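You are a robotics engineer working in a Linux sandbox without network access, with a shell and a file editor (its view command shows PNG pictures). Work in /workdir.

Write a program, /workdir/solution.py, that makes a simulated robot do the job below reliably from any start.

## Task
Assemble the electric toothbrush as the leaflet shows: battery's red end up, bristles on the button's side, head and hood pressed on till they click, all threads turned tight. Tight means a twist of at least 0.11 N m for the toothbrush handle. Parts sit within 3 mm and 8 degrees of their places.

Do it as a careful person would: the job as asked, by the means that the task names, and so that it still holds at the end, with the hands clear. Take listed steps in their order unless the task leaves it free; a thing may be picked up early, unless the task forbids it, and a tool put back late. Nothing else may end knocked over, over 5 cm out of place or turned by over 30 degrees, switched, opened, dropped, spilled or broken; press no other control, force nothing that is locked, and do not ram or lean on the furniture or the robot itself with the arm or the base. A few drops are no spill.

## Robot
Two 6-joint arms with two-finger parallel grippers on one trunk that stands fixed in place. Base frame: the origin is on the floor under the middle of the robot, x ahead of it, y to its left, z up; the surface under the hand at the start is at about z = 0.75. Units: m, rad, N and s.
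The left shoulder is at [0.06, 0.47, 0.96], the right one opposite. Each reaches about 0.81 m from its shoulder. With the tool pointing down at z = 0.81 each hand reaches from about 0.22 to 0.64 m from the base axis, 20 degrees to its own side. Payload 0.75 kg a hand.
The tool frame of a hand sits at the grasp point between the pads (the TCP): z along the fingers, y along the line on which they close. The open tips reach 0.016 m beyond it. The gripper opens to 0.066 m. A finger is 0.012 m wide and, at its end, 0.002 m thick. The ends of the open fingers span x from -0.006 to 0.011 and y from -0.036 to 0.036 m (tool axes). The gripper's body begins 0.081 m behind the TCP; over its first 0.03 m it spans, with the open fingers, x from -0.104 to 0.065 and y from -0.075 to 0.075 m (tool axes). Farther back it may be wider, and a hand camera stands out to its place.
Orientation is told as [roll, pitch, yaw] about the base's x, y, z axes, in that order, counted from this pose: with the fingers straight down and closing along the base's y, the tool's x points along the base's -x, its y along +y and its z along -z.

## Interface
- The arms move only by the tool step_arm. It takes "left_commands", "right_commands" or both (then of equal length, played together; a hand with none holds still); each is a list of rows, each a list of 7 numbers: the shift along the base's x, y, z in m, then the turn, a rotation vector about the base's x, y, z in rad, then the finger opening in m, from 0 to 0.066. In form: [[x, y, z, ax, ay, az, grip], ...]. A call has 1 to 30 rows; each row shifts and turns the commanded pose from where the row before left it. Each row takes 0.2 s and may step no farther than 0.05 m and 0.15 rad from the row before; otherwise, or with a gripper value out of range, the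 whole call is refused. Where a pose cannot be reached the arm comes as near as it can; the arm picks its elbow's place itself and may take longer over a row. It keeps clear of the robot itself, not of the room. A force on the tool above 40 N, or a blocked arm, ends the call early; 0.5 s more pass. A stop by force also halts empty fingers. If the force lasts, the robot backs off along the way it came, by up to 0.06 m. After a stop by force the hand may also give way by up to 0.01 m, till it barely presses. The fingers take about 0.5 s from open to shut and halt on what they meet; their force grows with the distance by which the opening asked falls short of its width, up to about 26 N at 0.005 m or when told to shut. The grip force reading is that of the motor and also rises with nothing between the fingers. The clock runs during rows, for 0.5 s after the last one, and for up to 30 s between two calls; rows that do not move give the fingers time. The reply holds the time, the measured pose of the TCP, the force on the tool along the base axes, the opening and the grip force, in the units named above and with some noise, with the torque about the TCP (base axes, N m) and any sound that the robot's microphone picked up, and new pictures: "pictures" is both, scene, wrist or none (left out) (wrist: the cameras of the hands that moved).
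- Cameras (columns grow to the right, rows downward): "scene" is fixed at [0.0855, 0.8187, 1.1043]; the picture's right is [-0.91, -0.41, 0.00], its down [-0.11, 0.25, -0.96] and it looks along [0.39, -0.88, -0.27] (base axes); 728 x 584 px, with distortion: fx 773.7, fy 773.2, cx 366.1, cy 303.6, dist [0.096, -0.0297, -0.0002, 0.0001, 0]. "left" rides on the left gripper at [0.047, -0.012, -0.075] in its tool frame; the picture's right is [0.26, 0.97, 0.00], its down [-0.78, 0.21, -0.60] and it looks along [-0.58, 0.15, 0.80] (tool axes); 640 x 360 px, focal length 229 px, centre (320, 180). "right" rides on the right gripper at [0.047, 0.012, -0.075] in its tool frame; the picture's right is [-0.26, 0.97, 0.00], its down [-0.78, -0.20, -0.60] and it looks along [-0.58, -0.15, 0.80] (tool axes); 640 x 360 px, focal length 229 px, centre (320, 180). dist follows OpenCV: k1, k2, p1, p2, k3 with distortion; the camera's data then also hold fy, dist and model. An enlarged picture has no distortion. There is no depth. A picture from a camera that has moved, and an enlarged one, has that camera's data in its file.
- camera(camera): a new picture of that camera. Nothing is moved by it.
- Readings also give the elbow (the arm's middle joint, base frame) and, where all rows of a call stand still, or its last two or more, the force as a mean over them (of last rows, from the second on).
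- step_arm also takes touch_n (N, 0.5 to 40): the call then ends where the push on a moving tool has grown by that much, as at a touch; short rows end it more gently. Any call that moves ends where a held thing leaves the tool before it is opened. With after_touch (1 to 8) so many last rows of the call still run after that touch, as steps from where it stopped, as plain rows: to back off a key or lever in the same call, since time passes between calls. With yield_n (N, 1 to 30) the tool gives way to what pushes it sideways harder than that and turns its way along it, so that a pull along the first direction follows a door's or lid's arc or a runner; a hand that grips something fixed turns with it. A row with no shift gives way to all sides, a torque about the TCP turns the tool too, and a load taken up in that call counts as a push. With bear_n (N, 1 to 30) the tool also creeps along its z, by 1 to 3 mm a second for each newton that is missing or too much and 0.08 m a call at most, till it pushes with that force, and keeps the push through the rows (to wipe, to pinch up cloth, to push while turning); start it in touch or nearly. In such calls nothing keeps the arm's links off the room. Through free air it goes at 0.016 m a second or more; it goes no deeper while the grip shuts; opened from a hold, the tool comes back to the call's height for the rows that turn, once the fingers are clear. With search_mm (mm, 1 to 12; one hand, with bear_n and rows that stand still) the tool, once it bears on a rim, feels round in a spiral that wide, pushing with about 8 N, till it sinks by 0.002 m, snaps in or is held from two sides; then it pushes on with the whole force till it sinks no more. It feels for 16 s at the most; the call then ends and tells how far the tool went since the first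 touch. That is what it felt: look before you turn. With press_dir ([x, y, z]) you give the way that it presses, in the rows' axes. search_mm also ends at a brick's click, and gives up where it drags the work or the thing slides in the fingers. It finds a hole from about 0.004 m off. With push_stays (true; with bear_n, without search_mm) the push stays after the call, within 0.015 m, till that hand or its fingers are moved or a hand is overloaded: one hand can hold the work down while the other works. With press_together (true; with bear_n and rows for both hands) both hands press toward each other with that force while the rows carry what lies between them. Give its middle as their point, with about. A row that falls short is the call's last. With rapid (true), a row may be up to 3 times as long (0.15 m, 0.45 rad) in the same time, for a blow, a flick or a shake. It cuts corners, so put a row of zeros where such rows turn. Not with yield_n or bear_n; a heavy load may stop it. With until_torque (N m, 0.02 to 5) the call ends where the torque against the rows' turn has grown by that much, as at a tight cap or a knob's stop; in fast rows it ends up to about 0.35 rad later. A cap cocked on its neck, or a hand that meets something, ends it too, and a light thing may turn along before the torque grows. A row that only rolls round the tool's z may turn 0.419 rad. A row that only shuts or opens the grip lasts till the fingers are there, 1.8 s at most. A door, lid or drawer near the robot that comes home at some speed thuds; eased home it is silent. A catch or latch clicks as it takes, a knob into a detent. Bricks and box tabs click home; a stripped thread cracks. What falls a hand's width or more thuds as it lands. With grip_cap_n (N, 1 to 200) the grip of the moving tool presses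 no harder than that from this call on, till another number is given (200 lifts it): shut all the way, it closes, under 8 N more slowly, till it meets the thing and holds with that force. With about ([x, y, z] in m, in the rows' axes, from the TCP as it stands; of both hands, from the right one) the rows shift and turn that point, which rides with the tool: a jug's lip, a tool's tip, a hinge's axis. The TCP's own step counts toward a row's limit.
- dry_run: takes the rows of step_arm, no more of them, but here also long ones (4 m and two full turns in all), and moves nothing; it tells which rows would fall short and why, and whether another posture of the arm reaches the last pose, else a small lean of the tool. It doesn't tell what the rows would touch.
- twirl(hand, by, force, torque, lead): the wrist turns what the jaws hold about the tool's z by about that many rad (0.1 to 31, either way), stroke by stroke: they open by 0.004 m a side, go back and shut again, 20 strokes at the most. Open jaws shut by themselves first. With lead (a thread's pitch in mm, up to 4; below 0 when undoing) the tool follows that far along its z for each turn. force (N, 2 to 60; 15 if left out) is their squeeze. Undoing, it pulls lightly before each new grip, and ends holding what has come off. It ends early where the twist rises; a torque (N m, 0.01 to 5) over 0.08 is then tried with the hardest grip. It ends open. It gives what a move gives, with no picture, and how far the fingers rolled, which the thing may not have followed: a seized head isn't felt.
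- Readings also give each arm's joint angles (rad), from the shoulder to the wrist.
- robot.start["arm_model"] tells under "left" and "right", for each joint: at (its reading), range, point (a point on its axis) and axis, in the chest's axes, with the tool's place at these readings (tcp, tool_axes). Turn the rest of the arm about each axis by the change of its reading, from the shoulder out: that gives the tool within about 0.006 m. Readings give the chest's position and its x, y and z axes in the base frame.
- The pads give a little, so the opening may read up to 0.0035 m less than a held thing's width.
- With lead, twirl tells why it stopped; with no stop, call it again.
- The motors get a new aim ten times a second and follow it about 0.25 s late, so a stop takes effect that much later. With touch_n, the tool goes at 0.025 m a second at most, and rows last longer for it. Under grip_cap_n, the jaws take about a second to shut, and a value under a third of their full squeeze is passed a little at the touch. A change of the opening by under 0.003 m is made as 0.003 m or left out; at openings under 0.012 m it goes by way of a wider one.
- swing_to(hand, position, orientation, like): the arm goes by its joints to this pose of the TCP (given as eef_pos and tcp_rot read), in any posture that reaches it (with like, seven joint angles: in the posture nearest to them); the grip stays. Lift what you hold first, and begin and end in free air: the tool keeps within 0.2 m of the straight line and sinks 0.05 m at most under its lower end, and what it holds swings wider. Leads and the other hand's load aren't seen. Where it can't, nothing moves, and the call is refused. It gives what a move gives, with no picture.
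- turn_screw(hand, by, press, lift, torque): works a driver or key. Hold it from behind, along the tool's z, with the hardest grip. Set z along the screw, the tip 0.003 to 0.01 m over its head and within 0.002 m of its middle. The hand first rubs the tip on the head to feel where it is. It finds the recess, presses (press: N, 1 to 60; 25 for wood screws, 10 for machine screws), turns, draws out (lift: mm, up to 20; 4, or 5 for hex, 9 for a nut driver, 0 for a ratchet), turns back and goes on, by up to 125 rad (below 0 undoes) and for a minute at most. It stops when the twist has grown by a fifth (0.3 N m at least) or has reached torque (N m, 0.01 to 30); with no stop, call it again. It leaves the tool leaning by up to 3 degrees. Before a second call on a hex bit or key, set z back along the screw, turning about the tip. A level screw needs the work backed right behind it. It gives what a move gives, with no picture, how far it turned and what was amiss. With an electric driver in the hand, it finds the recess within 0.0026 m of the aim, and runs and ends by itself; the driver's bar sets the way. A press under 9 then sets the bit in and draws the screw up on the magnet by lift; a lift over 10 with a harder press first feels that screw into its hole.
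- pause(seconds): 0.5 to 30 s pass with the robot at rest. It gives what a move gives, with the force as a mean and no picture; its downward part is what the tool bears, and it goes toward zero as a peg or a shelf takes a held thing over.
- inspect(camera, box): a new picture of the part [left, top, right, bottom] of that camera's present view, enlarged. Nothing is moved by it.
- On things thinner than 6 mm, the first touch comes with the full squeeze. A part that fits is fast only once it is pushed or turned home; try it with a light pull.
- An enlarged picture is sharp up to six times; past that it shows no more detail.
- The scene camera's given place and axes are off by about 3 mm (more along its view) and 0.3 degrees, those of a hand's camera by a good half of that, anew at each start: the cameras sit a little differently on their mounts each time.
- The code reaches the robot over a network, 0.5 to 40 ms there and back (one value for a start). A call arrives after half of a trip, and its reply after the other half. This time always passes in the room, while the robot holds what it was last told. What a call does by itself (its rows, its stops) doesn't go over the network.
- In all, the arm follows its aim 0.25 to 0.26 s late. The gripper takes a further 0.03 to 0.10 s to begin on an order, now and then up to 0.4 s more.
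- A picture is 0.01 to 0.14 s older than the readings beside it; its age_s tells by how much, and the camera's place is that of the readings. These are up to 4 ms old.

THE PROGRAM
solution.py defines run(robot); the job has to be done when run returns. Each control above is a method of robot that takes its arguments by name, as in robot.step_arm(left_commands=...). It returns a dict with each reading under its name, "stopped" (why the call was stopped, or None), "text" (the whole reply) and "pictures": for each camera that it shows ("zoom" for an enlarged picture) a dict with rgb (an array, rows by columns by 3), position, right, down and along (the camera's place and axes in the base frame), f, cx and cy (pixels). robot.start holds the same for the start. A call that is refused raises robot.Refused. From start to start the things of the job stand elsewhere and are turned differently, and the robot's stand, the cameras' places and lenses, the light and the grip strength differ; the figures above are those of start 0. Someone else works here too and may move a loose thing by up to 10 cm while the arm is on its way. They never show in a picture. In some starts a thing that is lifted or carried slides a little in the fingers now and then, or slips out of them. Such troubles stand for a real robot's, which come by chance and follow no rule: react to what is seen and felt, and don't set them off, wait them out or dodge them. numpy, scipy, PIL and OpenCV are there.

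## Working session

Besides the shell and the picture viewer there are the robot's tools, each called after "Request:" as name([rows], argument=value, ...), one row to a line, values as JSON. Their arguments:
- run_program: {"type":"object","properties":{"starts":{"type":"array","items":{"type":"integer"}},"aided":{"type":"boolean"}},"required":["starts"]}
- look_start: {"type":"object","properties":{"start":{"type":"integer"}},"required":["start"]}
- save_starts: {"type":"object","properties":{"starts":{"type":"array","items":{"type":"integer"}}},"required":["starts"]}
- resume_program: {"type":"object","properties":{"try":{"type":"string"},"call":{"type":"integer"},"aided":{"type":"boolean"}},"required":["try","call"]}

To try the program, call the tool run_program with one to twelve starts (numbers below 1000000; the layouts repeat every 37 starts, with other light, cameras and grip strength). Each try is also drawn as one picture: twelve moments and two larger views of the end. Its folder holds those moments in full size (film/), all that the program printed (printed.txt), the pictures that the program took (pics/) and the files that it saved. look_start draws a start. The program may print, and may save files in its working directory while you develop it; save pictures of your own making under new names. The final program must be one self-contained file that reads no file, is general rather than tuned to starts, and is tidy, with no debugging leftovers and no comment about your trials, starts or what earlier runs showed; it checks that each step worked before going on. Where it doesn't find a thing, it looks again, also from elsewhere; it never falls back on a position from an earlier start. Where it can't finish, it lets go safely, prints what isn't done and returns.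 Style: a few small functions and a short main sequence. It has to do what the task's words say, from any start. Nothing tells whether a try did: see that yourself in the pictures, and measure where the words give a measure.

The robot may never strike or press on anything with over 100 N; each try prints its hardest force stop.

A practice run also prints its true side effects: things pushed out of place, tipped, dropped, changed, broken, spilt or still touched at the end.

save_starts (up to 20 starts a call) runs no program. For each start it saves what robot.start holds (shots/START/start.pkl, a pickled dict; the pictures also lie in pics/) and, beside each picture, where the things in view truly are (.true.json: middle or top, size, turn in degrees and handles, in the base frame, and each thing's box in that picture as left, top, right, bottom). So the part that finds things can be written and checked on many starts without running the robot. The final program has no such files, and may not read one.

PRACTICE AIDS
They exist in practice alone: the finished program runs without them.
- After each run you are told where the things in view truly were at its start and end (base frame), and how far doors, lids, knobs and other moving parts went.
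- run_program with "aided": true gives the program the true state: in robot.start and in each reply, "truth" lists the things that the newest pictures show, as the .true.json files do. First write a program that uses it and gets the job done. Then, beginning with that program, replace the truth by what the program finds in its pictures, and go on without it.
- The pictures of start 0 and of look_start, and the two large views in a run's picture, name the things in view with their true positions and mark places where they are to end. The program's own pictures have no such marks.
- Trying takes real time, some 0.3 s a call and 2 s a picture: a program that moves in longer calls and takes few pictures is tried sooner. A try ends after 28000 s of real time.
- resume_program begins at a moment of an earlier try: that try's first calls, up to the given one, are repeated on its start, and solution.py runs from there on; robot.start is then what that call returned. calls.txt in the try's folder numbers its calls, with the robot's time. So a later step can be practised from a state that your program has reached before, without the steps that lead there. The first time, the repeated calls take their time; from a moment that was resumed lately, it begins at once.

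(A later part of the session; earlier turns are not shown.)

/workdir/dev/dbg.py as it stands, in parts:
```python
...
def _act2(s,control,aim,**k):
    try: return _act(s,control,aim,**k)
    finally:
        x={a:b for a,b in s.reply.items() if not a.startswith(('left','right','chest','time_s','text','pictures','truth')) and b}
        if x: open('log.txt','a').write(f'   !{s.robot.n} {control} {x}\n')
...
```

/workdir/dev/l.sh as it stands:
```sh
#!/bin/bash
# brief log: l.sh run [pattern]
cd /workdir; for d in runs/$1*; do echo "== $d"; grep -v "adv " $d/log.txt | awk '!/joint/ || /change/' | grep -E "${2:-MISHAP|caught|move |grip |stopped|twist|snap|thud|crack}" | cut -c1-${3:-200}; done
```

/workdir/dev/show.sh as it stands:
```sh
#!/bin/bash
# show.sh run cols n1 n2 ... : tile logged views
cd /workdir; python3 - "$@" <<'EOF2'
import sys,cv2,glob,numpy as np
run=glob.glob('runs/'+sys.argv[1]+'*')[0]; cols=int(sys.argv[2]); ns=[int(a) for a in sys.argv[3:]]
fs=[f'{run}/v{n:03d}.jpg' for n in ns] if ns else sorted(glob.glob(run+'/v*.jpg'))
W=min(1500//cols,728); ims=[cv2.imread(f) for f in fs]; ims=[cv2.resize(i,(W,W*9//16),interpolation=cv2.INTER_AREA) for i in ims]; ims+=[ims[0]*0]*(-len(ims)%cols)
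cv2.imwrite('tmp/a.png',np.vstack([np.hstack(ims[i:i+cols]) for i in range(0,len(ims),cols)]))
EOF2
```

```bash
cd /workdir; ls runs | tail -7; free -g; nproc; dev/l.sh 041 "" 230
```

```text
040_start49
041_start37
041_start38
041_start45
041_start47
041_start48
041_start49
               total        used        free      shared  buff/cache   available
Mem:               3           0           2           0           0           3
Swap:              0           0           0
2
== runs/041_start37
- grip battery cost=99.0 tilt=-125.0 left=1.0 take=0.45
- move battery to=[560.3,417.0,758.0] axis=[-0.64,-0.77,0.0] tilt=105.0 left=1.0
   !76 step_arm {'stopped': 'stopped in row 1 (left hand): the force on the tool passed its limit at 40 N (the readings are from after the stop); the commanded pose is now the measured one', 'stops so far': '1, the hardest at 40 N
   MISHAP @76 Mishap('the left arm stopped: stopped in row 1 (left hand): the force on the tool passed its limit at 40 N (the readings are from after the stop); the commanded pose is now the measured one') advance:743 sh:2000 shif
- grip battery cost=99.0 tilt=-125.0 left=1.0 take=0.77
- move battery to=[552.6,397.3,757.7] axis=[-0.64,-0.77,0.0] tilt=105.0 left=1.0
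- grip battery cost=2.1 tilt=70.0 left=1.0 take=0.42
   !182 step_arm {'stopped': 'stopped in row 1 (left hand): the force on the tool passed its limit at 40 N (the readings are from after the stop); the commanded pose is now the measured one', 'stops so far': '2, the hardest at 40 
   MISHAP @182 Mishap('the left arm stopped: stopped in row 1 (left hand): the force on the tool passed its limit at 40 N (the readings are from after the stop); the commanded pose is now the measured one') advance:743 sh:2000 shi
- grip battery cost=1.8 tilt=70.0 left=1.0 take=0.24
   !266 step_arm {'stopped': 'stopped in row 1 (left hand): the force on the tool passed its limit at 40 N (the readings are from after the stop); the commanded pose is now the measured one', 'stops so far': '3, the hardest at 40 
   MISHAP @266 Mishap('the left arm stopped: stopped in row 1 (left hand): the force on the tool passed its limit at 40 N (the readings are from after the stop); the commanded pose is now the measured one') advance:743 sh:2000 shi
- grip battery cost=2.0 tilt=70.0 left=1.0 take=0.28
   !337 step_arm {'stopped': 'stopped in row 1 (left hand): the force on the tool passed its limit at 40 N (the readings are from after the stop); the commanded pose is now the measured one', 'stops so far': '4, the hardest at 40 
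   MISHAP @337 Mishap('the left arm stopped: stopped in row 1 (left hand): the force on the tool passed its limit at 40 N (the readings are from after the stop); the commanded pose is now the measured one') advance:743 sh:2000 shi
- grip battery cost=2.3 tilt=70.0 left=1.0 take=0.43
- grip handle cost=1.3 tilt=70.0 left=1.0 take=0.18
- twist  0.05 F=[-0.8,0.7,21.9] z=103.8
- twist  0.04 F=[-0.1,-1.0,19.9] z=103.3
- twist  0.15 F=[-5.8,3.9,25.6] z=101.2
- twist  0.22 F=[0.9,-0.3,31.0] z=101.1
- grip ring cost=1.3 tilt=20.0 left=1.0 take=0.12
- grip head cost=1.2 tilt=20.0 left=1.0 take=0.01
   MISHAP @736 Mishap('the foot is not where it was') fit_part:1816 fetch:1788 face_button:1774 turn_button:1754 look_at:1419
== runs/041_start38
- grip battery cost=2.0 tilt=70.0 left=1.0 take=0.35
- grip handle cost=1.9 tilt=70.0 left=1.0 take=0.04
- twist  0.03 F=[1.2,-1.2,21.4] z=104.9
- twist  0.03 F=[-1.7,2.9,21.0] z=102.8
- twist  0.09 F=[1.6,-1.3,25.8] z=102.0
- twist  0.13 F=[-2.6,3.4,27.3] z=101.7
- twist  0.18 F=[-2.3,2.1,31.2] z=100.0
- grip ring cost=1.2 tilt=20.0 left=1.0 take=0.09
== runs/041_start45
- grip battery cost=99.0 tilt=-125.0 left=1.0 take=0.28
- move battery to=[519.0,321.8,758.0] axis=[-1.0,0.0,0.0] tilt=-90.0 left=1.0
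- grip battery cost=2.7 tilt=70.0 left=1.0 take=0.56
- grip handle cost=1.1 tilt=70.0 left=1.0 take=0.01
- twist  0.07 F=[0.9,-2.0,23.3] z=105.8
- twist  0.06 F=[-4.4,4.8,20.6] z=102.6
- twist  0.15 F=[0.1,1.5,23.5] z=102.7
- twist  0.16 F=[0.7,-1.4,27.0] z=96.1
- grip ring cost=1.3 tilt=20.0 left=1.0 take=0.19
- caught ring at=127.1
- caught ring at=127.3
   MISHAP @554 Mishap('the ring is not to be seen in the hand') fit_part:1820 thread_on:1656 hover:1631 measure:1608
- grip head cost=1.7 tilt=20.0 left=0.0 take=0.15
- twist  0.03 F=[-3.0,3.5,-0.8] z=104.4
   MISHAP @687 Mishap('the foot is not where it was') fit_part:1816 fetch:1788 face_button:1777 look_at:1419
- grip head cost=1.9 tilt=20.0 left=0.0 take=0.11
   MISHAP @760 Mishap('the foot is not where it was') fit_part:1816 fetch:1788 face_button:1777 look_at:1419
- grip head cost=2.1 tilt=20.0 left=0.0 take=0.13
- caught head at=121.9
   MISHAP @947 Mishap('the leaflet, a board or the foot is not to be seen') recover:1889 take_stock:1868 survey:1193
== runs/041_start47
- move foot to=[409.4,32.8,752.2] axis=[0.0,0.0,1.0] tilt=20.0 left=0.0
   MISHAP @78 Mishap('the fingers missed the foot') place_foot:1835 move:1524 pick:1440 shut_on:1428
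- grip battery cost=0.97 tilt=20.0 left=1.0 take=0.0
- grip handle cost=2.0 tilt=70.0 left=0.0 take=0.17
- twist  0.05 F=[-2.6,2.4,24.1] z=102.4
- twist  0.05 F=[-6.0,7.4,20.1] z=101.1
- twist  0.08 F=[3.4,-2.6,23.8] z=99.8
- twist  0.17 F=[-3.9,5.2,25.7] z=99.1
- grip ring cost=1.6 tilt=20.0 left=0.0 take=0.08
- grip head cost=2.4 tilt=20.0 left=0.0 take=0.04
   MISHAP @481 Mishap('the foot is not where it was') fit_part:1816 fetch:1788 face_button:1774 turn_button:1754 look_at:1419
- grip head cost=2.4 tilt=20.0 left=0.0 take=0.03
   MISHAP @533 Mishap('the foot is not where it was') fit_part:1816 fetch:1788 face_button:1774 turn_button:1754 look_at:1419
- grip head cost=2.5 tilt=20.0 left=0.0 take=0.04
   MISHAP @588 Mishap('the foot is not where it was') fit_part:1816 fetch:1788 face_button:1774 turn_button:1754 look_at:1419
- grip head cost=2.5 tilt=20.0 left=0.0 take=0.03
   MISHAP @644 Mishap('the foot is not where it was') fit_part:1816 fetch:1788 face_button:1774 turn_button:1754 look_at:1419
== runs/041_start48
- move foot to=[455.9,190.2,751.5] axis=[0.0,0.0,1.0] tilt=20.0 left=1.0
   MISHAP @82 Mishap('the fingers missed the foot') place_foot:1835 move:1524 pick:1440 shut_on:1428
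- move foot to=[454.8,189.5,752.4] axis=[0.0,0.0,1.0] tilt=20.0 left=1.0
   MISHAP @161 Mishap('the fingers missed the foot') place_foot:1835 move:1524 pick:1440 shut_on:1428
- move foot to=[455.2,189.0,751.3] axis=[0.0,0.0,1.0] tilt=20.0 left=1.0
   MISHAP @234 Mishap('the fingers missed the foot') place_foot:1835 move:1524 pick:1440 shut_on:1428
== runs/041_start49
- move foot to=[416.3,27.1,750.7] axis=[0.0,0.0,1.0] tilt=20.0 left=0.0
   MISHAP @71 Mishap('the fingers missed the foot') place_foot:1835 move:1524 pick:1440 shut_on:1428
- move foot to=[416.5,36.4,751.0] axis=[0.0,0.0,1.0] tilt=20.0 left=0.0
   MISHAP @140 Mishap('the fingers missed the foot') place_foot:1835 move:1524 pick:1440 shut_on:1428
- move foot to=[416.2,27.0,750.6] axis=[0.0,0.0,1.0] tilt=20.0 left=0.0
   MISHAP @208 Mishap('the fingers missed the foot') place_foot:1835 move:1524 pick:1440 shut_on:1428
```

```bash
cd /workdir; grep -h "gap foot\|grasp foot\|sight foot" runs/041_start4[789]/log.txt | head -30; echo; sed -n '/s2 @/,/s3 @/p' runs/041_start37/log.txt | grep -v "landmark\|find \|examine\|sight [rh]\|TRUTH\|\[m" | cut -c1-170 | head -48
```

```text
13 sight foot 0.67
- grasp foot miss=[-0.66,0.14,-0.04] turn=[-0.14,0.34,0.06]
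- gap foot gap=0.0 force=25.8
73 sight foot 0.61
74 sight foot 0.58
81 sight foot 0.62
88 sight foot 0.62
95 sight foot 0.62
16 sight foot 0.73
- grasp foot miss=[0.05,0.75,0.07] turn=[0.18,0.42,0.45]
- gap foot gap=27.4 force=23.3
31 sight foot 0.73
- grasp foot miss=[-0.04,-0.07,-0.0] turn=[-0.08,0.24,0.09]
- gap foot gap=27.4 force=23.1
44 sight foot 0.73
- grasp foot miss=[-0.28,-0.35,0.72] turn=[-0.32,0.15,0.04]
- gap foot gap=28.4 force=22.8
12 sight foot 0.7
- grasp foot miss=[0.07,0.69,-0.37] turn=[-0.55,0.07,0.0]
- gap foot gap=27.8 force=32.7
25 sight foot 0.7
- grasp foot miss=[0.57,-0.98,0.84] turn=[-0.48,0.47,-0.0]
- gap foot gap=28.1 force=32.7
38 sight foot 0.7
- grasp foot miss=[-1.2,-0.5,-0.1] turn=[-0.23,0.33,0.09]
- gap foot gap=27.8 force=32.5

   [s2 @61 t=77]
- grip battery cost=99.0 tilt=-125.0 left=1.0 take=0.45
- move battery to=[560.3,417.0,758.0] axis=[-0.64,-0.77,0.0] tilt=105.0 left=1.0
12 sight battery 0.58
   !76 step_arm {'stopped': 'stopped in row 1 (left hand): the force on the tool passed its limit at 40 N (the readings are from after the stop); the commanded pose is no
   adv 16.6/0.2 13.5/0.1 10.2/0.2 7.3/0.3 4.3/0.7 2.7/0.3 2.3/0.4 2.2/0.4 2.1/0.5 1.7/0.5
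   MISHAP @76 Mishap('the left arm stopped: stopped in row 1 (left hand): the force on the tool passed its limit at 40 N (the readings are from after the stop); the comma
   !78 step_arm {'stops so far': '1, the hardest at 40 N'}
   !79 step_arm {'stops so far': '1, the hardest at 40 N'}
   !80 step_arm {'stops so far': '1, the hardest at 40 N'}
   !81 step_arm {'stops so far': '1, the hardest at 40 N'}
   !82 swing_to {'stops so far': '1, the hardest at 40 N'}
   !84 swing_to {'stops so far': '1, the hardest at 40 N'}
   !85 swing_to {'stops so far': '1, the hardest at 40 N'}
   !87 swing_to {'stops so far': '1, the hardest at 40 N'}
   !88 swing_to {'stops so far': '1, the hardest at 40 N'}
   !90 swing_to {'stops so far': '1, the hardest at 40 N'}
   !91 swing_to {'stops so far': '1, the hardest at 40 N'}
   !93 swing_to {'stops so far': '1, the hardest at 40 N'}
   !94 swing_to {'stops so far': '1, the hardest at 40 N'}
   !96 swing_to {'stops so far': '1, the hardest at 40 N'}
   !97 step_arm {'stops so far': '1, the hardest at 40 N'}
   !98 swing_to {'stops so far': '1, the hardest at 40 N'}
   !99 swing_to {'stops so far': '1, the hardest at 40 N'}
   !101 swing_to {'stops so far': '1, the hardest at 40 N'}
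   !102 swing_to {'stops so far': '1, the hardest at 40 N'}
   !104 swing_to {'stops so far': '1, the hardest at 40 N'}
   !105 swing_to {'stops so far': '1, the hardest at 40 N'}
   !107 swing_to {'stops so far': '1, the hardest at 40 N'}
   !108 swing_to {'stops so far': '1, the hardest at 40 N'}
   !109 swing_to {'stops so far': '1, the hardest at 40 N'}
   !111 swing_to {'stops so far': '1, the hardest at 40 N'}
   !113 swing_to {'stops so far': '1, the hardest at 40 N'}
   !114 swing_to {'stops so far': '1, the hardest at 40 N'}
   !116 swing_to {'stops so far': '1, the hardest at 40 N'}
   !117 swing_to {'stops so far': '1, the hardest at 40 N'}
   !119 swing_to {'stops so far': '1, the hardest at 40 N'}
   !120 swing_to {'stops so far': '1, the hardest at 40 N'}
   !121 swing_to {'stops so far': '1, the hardest at 40 N'}
   !122 swing_to {'stops so far': '1, the hardest at 40 N'}
15 sight battery 0.57
   !124 swing_to {'stops so far': '1, the hardest at 40 N'}
   !126 swing_to {'stops so far': '1, the hardest at 40 N'}
   !127 swing_to {'stops so far': '1, the hardest at 40 N'}
   !129 swing_to {'stops so far': '1, the hardest at 40 N'}
   !130 swing_to {'stops so far': '1, the hardest at 40 N'}
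   !131 swing_to {'stops so far': '1, the hardest at 40 N'}
   !133 swing_to {'stops so far': '1, the hardest at 40 N'}
```

```bash
cd /workdir; sed -n '/s5 @/,$p' runs/041_start45/log.txt | awk '!/joint/ || /change/' | grep -v "landmark\|find \|examine\|sight h\|\[m" | cut -c1-190 | head -120
```

```text
   [s5 @368 t=167]
- grip ring cost=1.3 tilt=20.0 left=1.0 take=0.19
49 sight ring 0.66
   adv 16.2/1.0 12.7/0.2 10.0/0.5 7.2/0.3 4.3/0.6 0.8/1.0 0.2/0.3
- grasp ring miss=[-0.24,-0.01,-0.26] turn=[0.24,0.01,0.28]
- gap ring gap=15.5 force=28.2
   [ring_held @383 t=168]
50 load ring 0.61 change=[0.9,-1.2,-1.6,0.1,0.0,0.0]
   [ring_brought @390 t=169]
52 joint ring [0.46, 0.54] change=[0.5,-1.8,-1.7,-0.8,-0.5,-0.1] off=[-1.1,-10.8,161.0] tilt=[-0.7,1.2] spin=-75.4
   adv 19.1/0.9 16.4/0.5 13.0/0.4 9.7/0.4 7.3/0.6 4.8/0.2 1.8/0.1 -0.3/0.5
54 joint ring [0.3, 0.47] change=[1.7,-1.8,-3.1,-1.8,-1.8,0.1] off=[3.4,-4.3,137.4] tilt=[-1.7,2.2] spin=-75.2
   adv 17.3/0.3 14.5/0.5 11.6/0.4 9.3/0.6 6.6/0.4 3.2/0.3 0.6/1.1
56 joint ring [0.29, 0.39] change=[3.9,-4.0,-9.6,0.6,1.1,0.5] off=[6.6,-7.4,131.6] tilt=[1.0,-0.4] spin=-74.6
   adv 19.3/1.7 16.0/1.9 13.1/0.6 9.4/0.1 7.0/0.9 4.1/0.1 0.5/0.4
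58 joint ring [0.19, 0.23] change=[0.5,0.4,-3.9,0.9,0.4,-0.0] off=[0.6,1.2,137.3] tilt=[0.11,-0.71] spin=-74.5
59 load ring 0.51 change=[-8.9,10.1,11.9,2.3,1.7,1.2]
61 joint ring [0.6, 0.4] change=[0.5,-0.8,1.4,0.4,-0.6,-0.0] off=[-8.5,10.5,152.8] tilt=[0.8,-2.5] spin=-73.3
   adv 19.0/1.6 15.9/0.6 13.0/0.9 9.9/0.9 7.0/0.7 3.8/0.1 1.3/0.2 -0.1/0.5
63 joint ring [0.37, 0.32] change=[2.2,-2.5,-4.2,-1.9,-1.4,0.1] off=[4.0,-3.8,136.4] tilt=[-1.3,2.2] spin=-73.0
   adv 19.3/1.0 15.7/1.2 12.2/1.3 9.2/0.8 7.3/0.3 3.5/0.3 0.7/0.1
   adv 16.2/0.6 14.1/0.3 10.5/0.6 7.3/0.2 4.6/0.5 2.3/0.6 -0.3/1.0
65 joint ring [0.54, 0.38] change=[-1.3,1.0,3.9,1.3,1.3,0.1] off=[-2.5,3.4,125.8] tilt=[1.1,-1.1] spin=-72.7
- caught ring at=127.1
67 joint ring [0.61, 0.5] change=[-0.1,-0.3,3.0,0.1,0.0,-0.0] off=[-2.9,2.7,154.2] tilt=[1.2,-1.4] spin=-72.7
   adv 17.7/1.7 15.1/0.4 12.2/0.5 9.3/0.8 6.3/1.1 3.3/0.6 0.5/0.9
69 joint ring [0.36, 0.37] change=[1.8,-1.9,-4.3,-1.2,-0.6,0.0] off=[3.7,-2.8,136.9] tilt=[-0.7,1.3] spin=-72.6
   adv 17.6/0.7 15.1/0.8 12.0/0.8 9.0/0.7 6.5/0.7 3.6/0.7 0.0/0.3
71 joint ring [0.29, 0.32] change=[1.7,-1.6,-4.6,-1.9,-1.6,0.1] off=[3.2,-2.6,136.1] tilt=[-1.4,2.0] spin=-72.4
   adv 18.7/0.8 14.7/1.4 12.1/1.2 9.4/1.0 6.8/0.7 3.5/0.6 1.3/0.2 -1.0/0.9
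73 joint ring [0.3, 0.35] change=[1.7,-1.7,-4.5,2.7,1.6,0.0] off=[3.2,-1.4,135.3] tilt=[1.6,-2.5] spin=-72.2
   adv 18.4/2.7 16.1/0.3 11.8/0.7 9.4/0.6 6.1/0.3 3.8/1.0 0.3/1.0
75 joint ring [0.37, 0.34] change=[0.2,-0.1,1.1,1.0,0.9,0.0] off=[0.8,1.3,142.4] tilt=[0.88,-0.77] spin=-72.4
   adv 17.7/1.3 15.2/1.2 11.5/0.9 8.0/0.2 5.5/0.9 3.2/1.1 -0.8/0.8
77 joint ring [0.5, 0.39] change=[-1.9,1.8,4.4,1.7,1.8,0.2] off=[-4.1,3.7,125.9] tilt=[2.9,-2.4] spin=-72.0
- caught ring at=127.3
79 joint ring [0.42, 0.42] change=[0.9,-1.2,-0.4,-0.1,-0.6,-0.0] off=[-4.6,1.4,150.6] tilt=[2.3,-2.3] spin=-72.2
   adv 16.1/0.7 14.6/1.0 11.1/0.5 8.7/0.9 6.1/0.7 1.8/0.8 0.1/0.2
81 joint ring [0.3, 0.31] change=[1.4,-1.2,-4.8,-0.4,-1.2,0.1] off=[3.1,-3.1,135.9] tilt=[-1.1,0.3] spin=-72.0
   adv 16.7/0.7 13.9/0.9 11.0/0.5 8.3/0.8 5.4/0.8 2.6/0.9 -0.1/0.9
83 joint ring [0.36, 0.31] change=[1.6,-1.3,-4.9,-0.6,-1.3,0.1] off=[4.3,-2.0,135.7] tilt=[-1.2,0.9] spin=-71.9
   adv 17.2/1.1 14.0/0.7 12.1/0.3 9.0/0.5 5.3/0.7 2.3/0.6 0.2/0.5
85 joint ring [0.37, 0.34] change=[-0.9,0.9,0.9,1.0,0.9,0.0] off=[-1.1,2.0,142.0] tilt=[1.2,-1.0] spin=-71.9
   adv 17.7/0.7 14.3/1.0 10.9/0.9 6.8/0.8 4.9/1.0 1.8/0.6 0.1/0.5
87 joint ring [0.24, 0.29] change=[2.1,-1.9,-4.3,-0.3,-0.7,0.1] off=[4.2,-4.0,136.5] tilt=[-0.63,0.26] spin=-71.8
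88 load ring 0.59 change=[-5.2,5.2,6.3,-1.8,-0.8,0.7]
90 joint ring [0.12, 0.32] change=[-0.2,0.1,1.2,1.3,0.2,-0.0] off=[-4.1,4.3,146.1] tilt=[-0.66,0.35] spin=-71.2
91 load ring 0.63 change=[-0.2,0.18,-0.53,-0.0,0.15,-0.0]
   MISHAP @554 Mishap('the ring is not to be seen in the hand') fit_part:1820 thread_on:1656 hover:1631 measure:1608
   TRUTH mishap foot[388,72,768]y179t0 battery[388,72,781]y74t0 ring[377,83,916]y-72t3 handle[388,72,828]y84t0 head[355,-104,790]y-75t0 hood[371,-162,800]y-75t0
98 load ring 0.64 change=[1.4,-1.4,1.6,-0.1,-0.3,0.0]
   [ring_brought @591 t=230]
100 joint ring [0.49, 0.57] change=[-0.5,0.3,-1.4,-0.1,0.3,0.0] off=[-0.8,-1.2,156.0] tilt=[0.81,-0.48] spin=-67.8
   adv 16.5/1.7 13.2/0.9 9.6/0.2 6.6/0.4 3.6/0.2 1.1/0.5 -0.8/0.6
102 joint ring [0.51, 0.57] change=[-1.2,0.8,-0.9,0.3,0.2,0.1] off=[-1.6,1.0,139.2] tilt=[-0.1,-0.51] spin=-67.3
   adv 17.0/1.5 13.4/1.5 10.5/0.8 6.8/0.4 4.0/0.5 1.0/0.3 0.1/0.3
104 joint ring [0.49, 0.56] change=[-0.28,0.26,0.43,-0.07,0.22,0.0] off=[0.0,0.1,141.5] tilt=[0.38,0.32] spin=-66.9
   adv 16.7/0.2 14.2/0.1 10.5/0.6 7.6/0.5 4.2/0.6 1.5/0.5 -0.0/0.5
106 joint ring [0.67, 0.55] change=[-0.14,-0.22,-0.1,0.27,-0.6,0.01] off=[-0.1,-0.9,121.9] tilt=[-0.23,0.03] spin=-66.8
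   adv 9.8/1.1 6.4/1.0 2.7/0.4 1.6/0.7 1.8/1.6 1.3/2.7 0.9/1.5 1.0/1.3 0.9/0.9 0.9/1.0 0.9/0.7 0.9/0.7 1.0/0.3 1.0/0.3 1.0/0.4 0.9/1.1 0.9/1.3 0.9/0.9 0.9/0.4 0.8/0.3
108 joint ring [0.64, 0.56] change=[-0.38,0.35,0.63,0.34,-0.05,0.01] off=[-0.2,0.1,110.5] tilt=[-2.0,1.6] spin=-66.7
110 joint ring [0.68, 0.62] change=[0.14,-0.56,0.08,0.2,-0.41,-0.01] off=[0.1,-0.3,107.1] tilt=[-0.37,-0.28] spin=-0.01
   TRUTH putting the ring on foot[389,71,768]y179t0 battery[389,71,781]y74t0 ring[389,71,861]y-68t0 handle[389,71,828]y84t0 head[355,-104,790]y-75t0 hood[371,-162,800]y-75t0
   [s6 @650 t=237]
- grip head cost=1.7 tilt=20.0 left=0.0 take=0.15
111 sight foot 0.71
- button  count=0.0 width=0.0 at=0.0 off=-142.9
112 sight foot 0.69
- button  count=0.0 width=0.0 at=0.0 off=-86.0
113 sight foot 0.71
- button  count=0.0 width=0.0 at=0.0 off=160.2
114 sight foot 0.67
- button  count=372.0 width=39.0 at=-6.0 off=-26.8
115 sight foot 0.71
   adv 12.5/0.4 11.4/0.2 9.5/0.8 6.8/0.2 3.7/0.3 0.9/0.7 0.5/0.5
- clasp  miss=[0.31,-0.4,-0.48] tilt=[0.66,-0.13]
- gap handle gap=23.8 force=28.3
- roll  [0.02, 0.02, 0.0, 0.05, 0.01, 0.06]
- twist  0.03 F=[-3.0,3.5,-0.8] z=104.4
116 sight foot 0.63
   MISHAP @687 Mishap('the foot is not where it was') fit_part:1816 fetch:1788 face_button:1777 look_at:1419
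   TRUTH mishap foot[392,71,768]y80t0 battery[392,71,781]y-25t0 ring[392,71,861]y-168t0 handle[392,71,828]y-15t0 head[355,-104,790]y-75t0 hood[371,-162,800]y-75t0
- grip head cost=1.9 tilt=20.0 left=0.0 take=0.11
123 sight foot 0.71
- button  count=0.0 width=0.0 at=0.0 off=-146.5
124 sight foot 0.7
- button  count=0.0 width=0.0 at=0.0 off=-84.5
125 sight foot 0.73
- button  count=417.0 width=36.0 at=-108.3 off=45.7
126 sight foot 0.75
- button  count=0.0 width=0.0 at=0.0 off=-24.5
127 sight foot 0.7
- button  count=459.0 width=41.0 at=-105.1 off=-11.1
128 sight foot 0.62
   MISHAP @760 Mishap('the foot is not where it was') fit_part:1816 fetch:1788 face_button:1777 look_at:1419
   TRUTH mishap foot[392,71,768]y80t0 ring[392,71,861]y-168t0 handle[392,71,828]y-15t0 head[355,-104,790]y-75t0 hood[371,-162,800]y-75t0
- grip head cost=2.1 tilt=20.0 left=0.0 take=0.13
137 sight foot 0.72
- button  count=0.0 width=0.0 at=0.0 off=-146.4
138 sight foot 0.72
- button  count=0.0 width=0.0 at=0.0 off=-83.6
139 sight foot 0.74
- button  count=400.0 width=34.0 at=-109.4 off=46.5
140 sight foot 0.73
- button  count=0.0 width=0.0 at=0.0 off=-25.4
141 sight foot 0.71
- button  count=466.0 width=41.0 at=-105.6 off=-12.1
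142 sight foot 0.61
- button  count=477.0 width=41.0 at=-104.7 off=-6.8
   adv 17.2/0.4 14.7/0.6 11.6/0.7 8.1/0.5 5.6/0.4 2.2/0.9 0.1/0.7
- grasp head miss=[-0.41,0.52,-0.27] turn=[-0.06,0.07,0.07]
- gap head gap=10.6 force=28.0
   [head_held @852 t=388]
144 load head 0.45 change=[-0.6,-1.1,-1.0,-1.1,0.2,2.3]
   [head_brought @864 t=390]
146 joint head [0.52, 0.61] change=[0.54,0.26,-0.62,-0.29,0.31,-0.26] off=[-1.1,-1.8,158.4] tilt=[0.6,2.1] spin=1.9
- button  count=352.0 width=37.0 at=-106.5 off=23.2
   adv 11.4/0.7 9.4/1.0 6.9/0.9 5.0/1.0 5.2/0.7 -0.1/0.5
148 joint head [0.52, 0.62] change=[0.08,-0.55,1.0,0.17,-0.17,-0.03] off=[-0.6,-0.6,141.9] tilt=[-0.47,0.08] spin=-0.36
- button  count=378.0 width=39.0 at=-106.8 off=27.0
```

```bash
cd /workdir; sed -i "s/'pictures','truth'))/'pictures','truth','stops so'))/" dev/dbg.py; dev/show.sh 041_start45 3 51 52 53 54 55 56 60 61 64; sed -n '/^148 joint/,$p' runs/041_start45/log.txt | awk '!/joint/ || /change/' | cut -c1-190 | head -24
```

```text
148 joint head [0.52, 0.62] change=[0.08,-0.55,1.0,0.17,-0.17,-0.03] off=[-0.6,-0.6,141.9] tilt=[-0.47,0.08] spin=-0.36
- button  count=378.0 width=39.0 at=-106.8 off=27.0
   adv 26.4/0.4 25.0/0.6 24.2/1.1 15.9/1.0 13.5/1.1 12.7/0.3 10.4/0.7 9.9/1.0 9.0/0.8 5.6/0.7 5.3/0.5
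150 joint head [0.54, 0.61] change=[0.26,0.04,0.33,0.23,-0.37,0.09] off=[0.1,0.1,121.7] tilt=[-1.7,-1.4] spin=-0.13
- button  count=413.0 width=40.0 at=-106.4 off=27.1
- caught head at=121.9
152 joint head [0.45, 0.21] change=[0.7,0.6,-4.3,-1.2,0.2,1.3] off=[-2.4,-0.9,139.2] tilt=[-1.7,0.1] spin=0.94
- button  count=63.0 width=0.0 at=-113.4 off=21.7
- button  count=0.0 width=0.0 at=0.0 off=-163.1
   adv 22.1/0.1 17.2/0.6 17.4/0.2 11.8/0.4 9.9/0.1 9.0/0.9 3.2/0.2 2.3/0.4 -3.2/0.4
154 joint head [0.39, 0.21] change=[-0.5,-1.0,-5.0,-0.7,1.0,0.1] off=[-1.2,-2.1,132.1] tilt=[0.85,0.48] spin=-0.12
- button  count=359.0 width=44.0 at=-105.3 off=28.1
   adv 12.5/0.5 10.7/0.2 8.8/0.4 2.5/1.0 2.8/0.5 2.8/0.8 0.8/0.9 -5.8/0.9
156 joint head [0.43, 0.23] change=[0.0,0.1,-1.9,-0.6,0.2,-0.6] off=[-2.1,-1.2,132.9] tilt=[0.28,0.9] spin=-0.49
- button  count=234.0 width=40.0 at=-109.2 off=24.6
- button  count=0.0 width=0.0 at=0.0 off=-163.8
   adv 14.1/0.7 12.2/0.7 6.8/0.4 4.6/0.6 2.2/0.6 -2.0/1.2
158 joint head [0.45, 0.18] change=[-0.2,-0.3,-2.5,0.1,0.2,-1.2] off=[-2.7,-2.8,136.2] tilt=[0.4,0.28] spin=-1.0
   TRUTH mishap foot[398,74,798]y80t1 ring[398,72,891]y-168t1 handle[398,73,858]y-15t1 head[397,70,934]y-5t3 hood[368,-163,800]y-75t0
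   [m924 @924 t=399]
- landmark leaflet 0.45 at=[542.0,53.0,750.5]
- landmark head board 0.63 at=[344.0,-102.2,749.9]
- landmark battery board 0.58 at=[362.1,263.9,750.0]
- landmark foot 0.07 at=[424.1,18.9,750.0]
```

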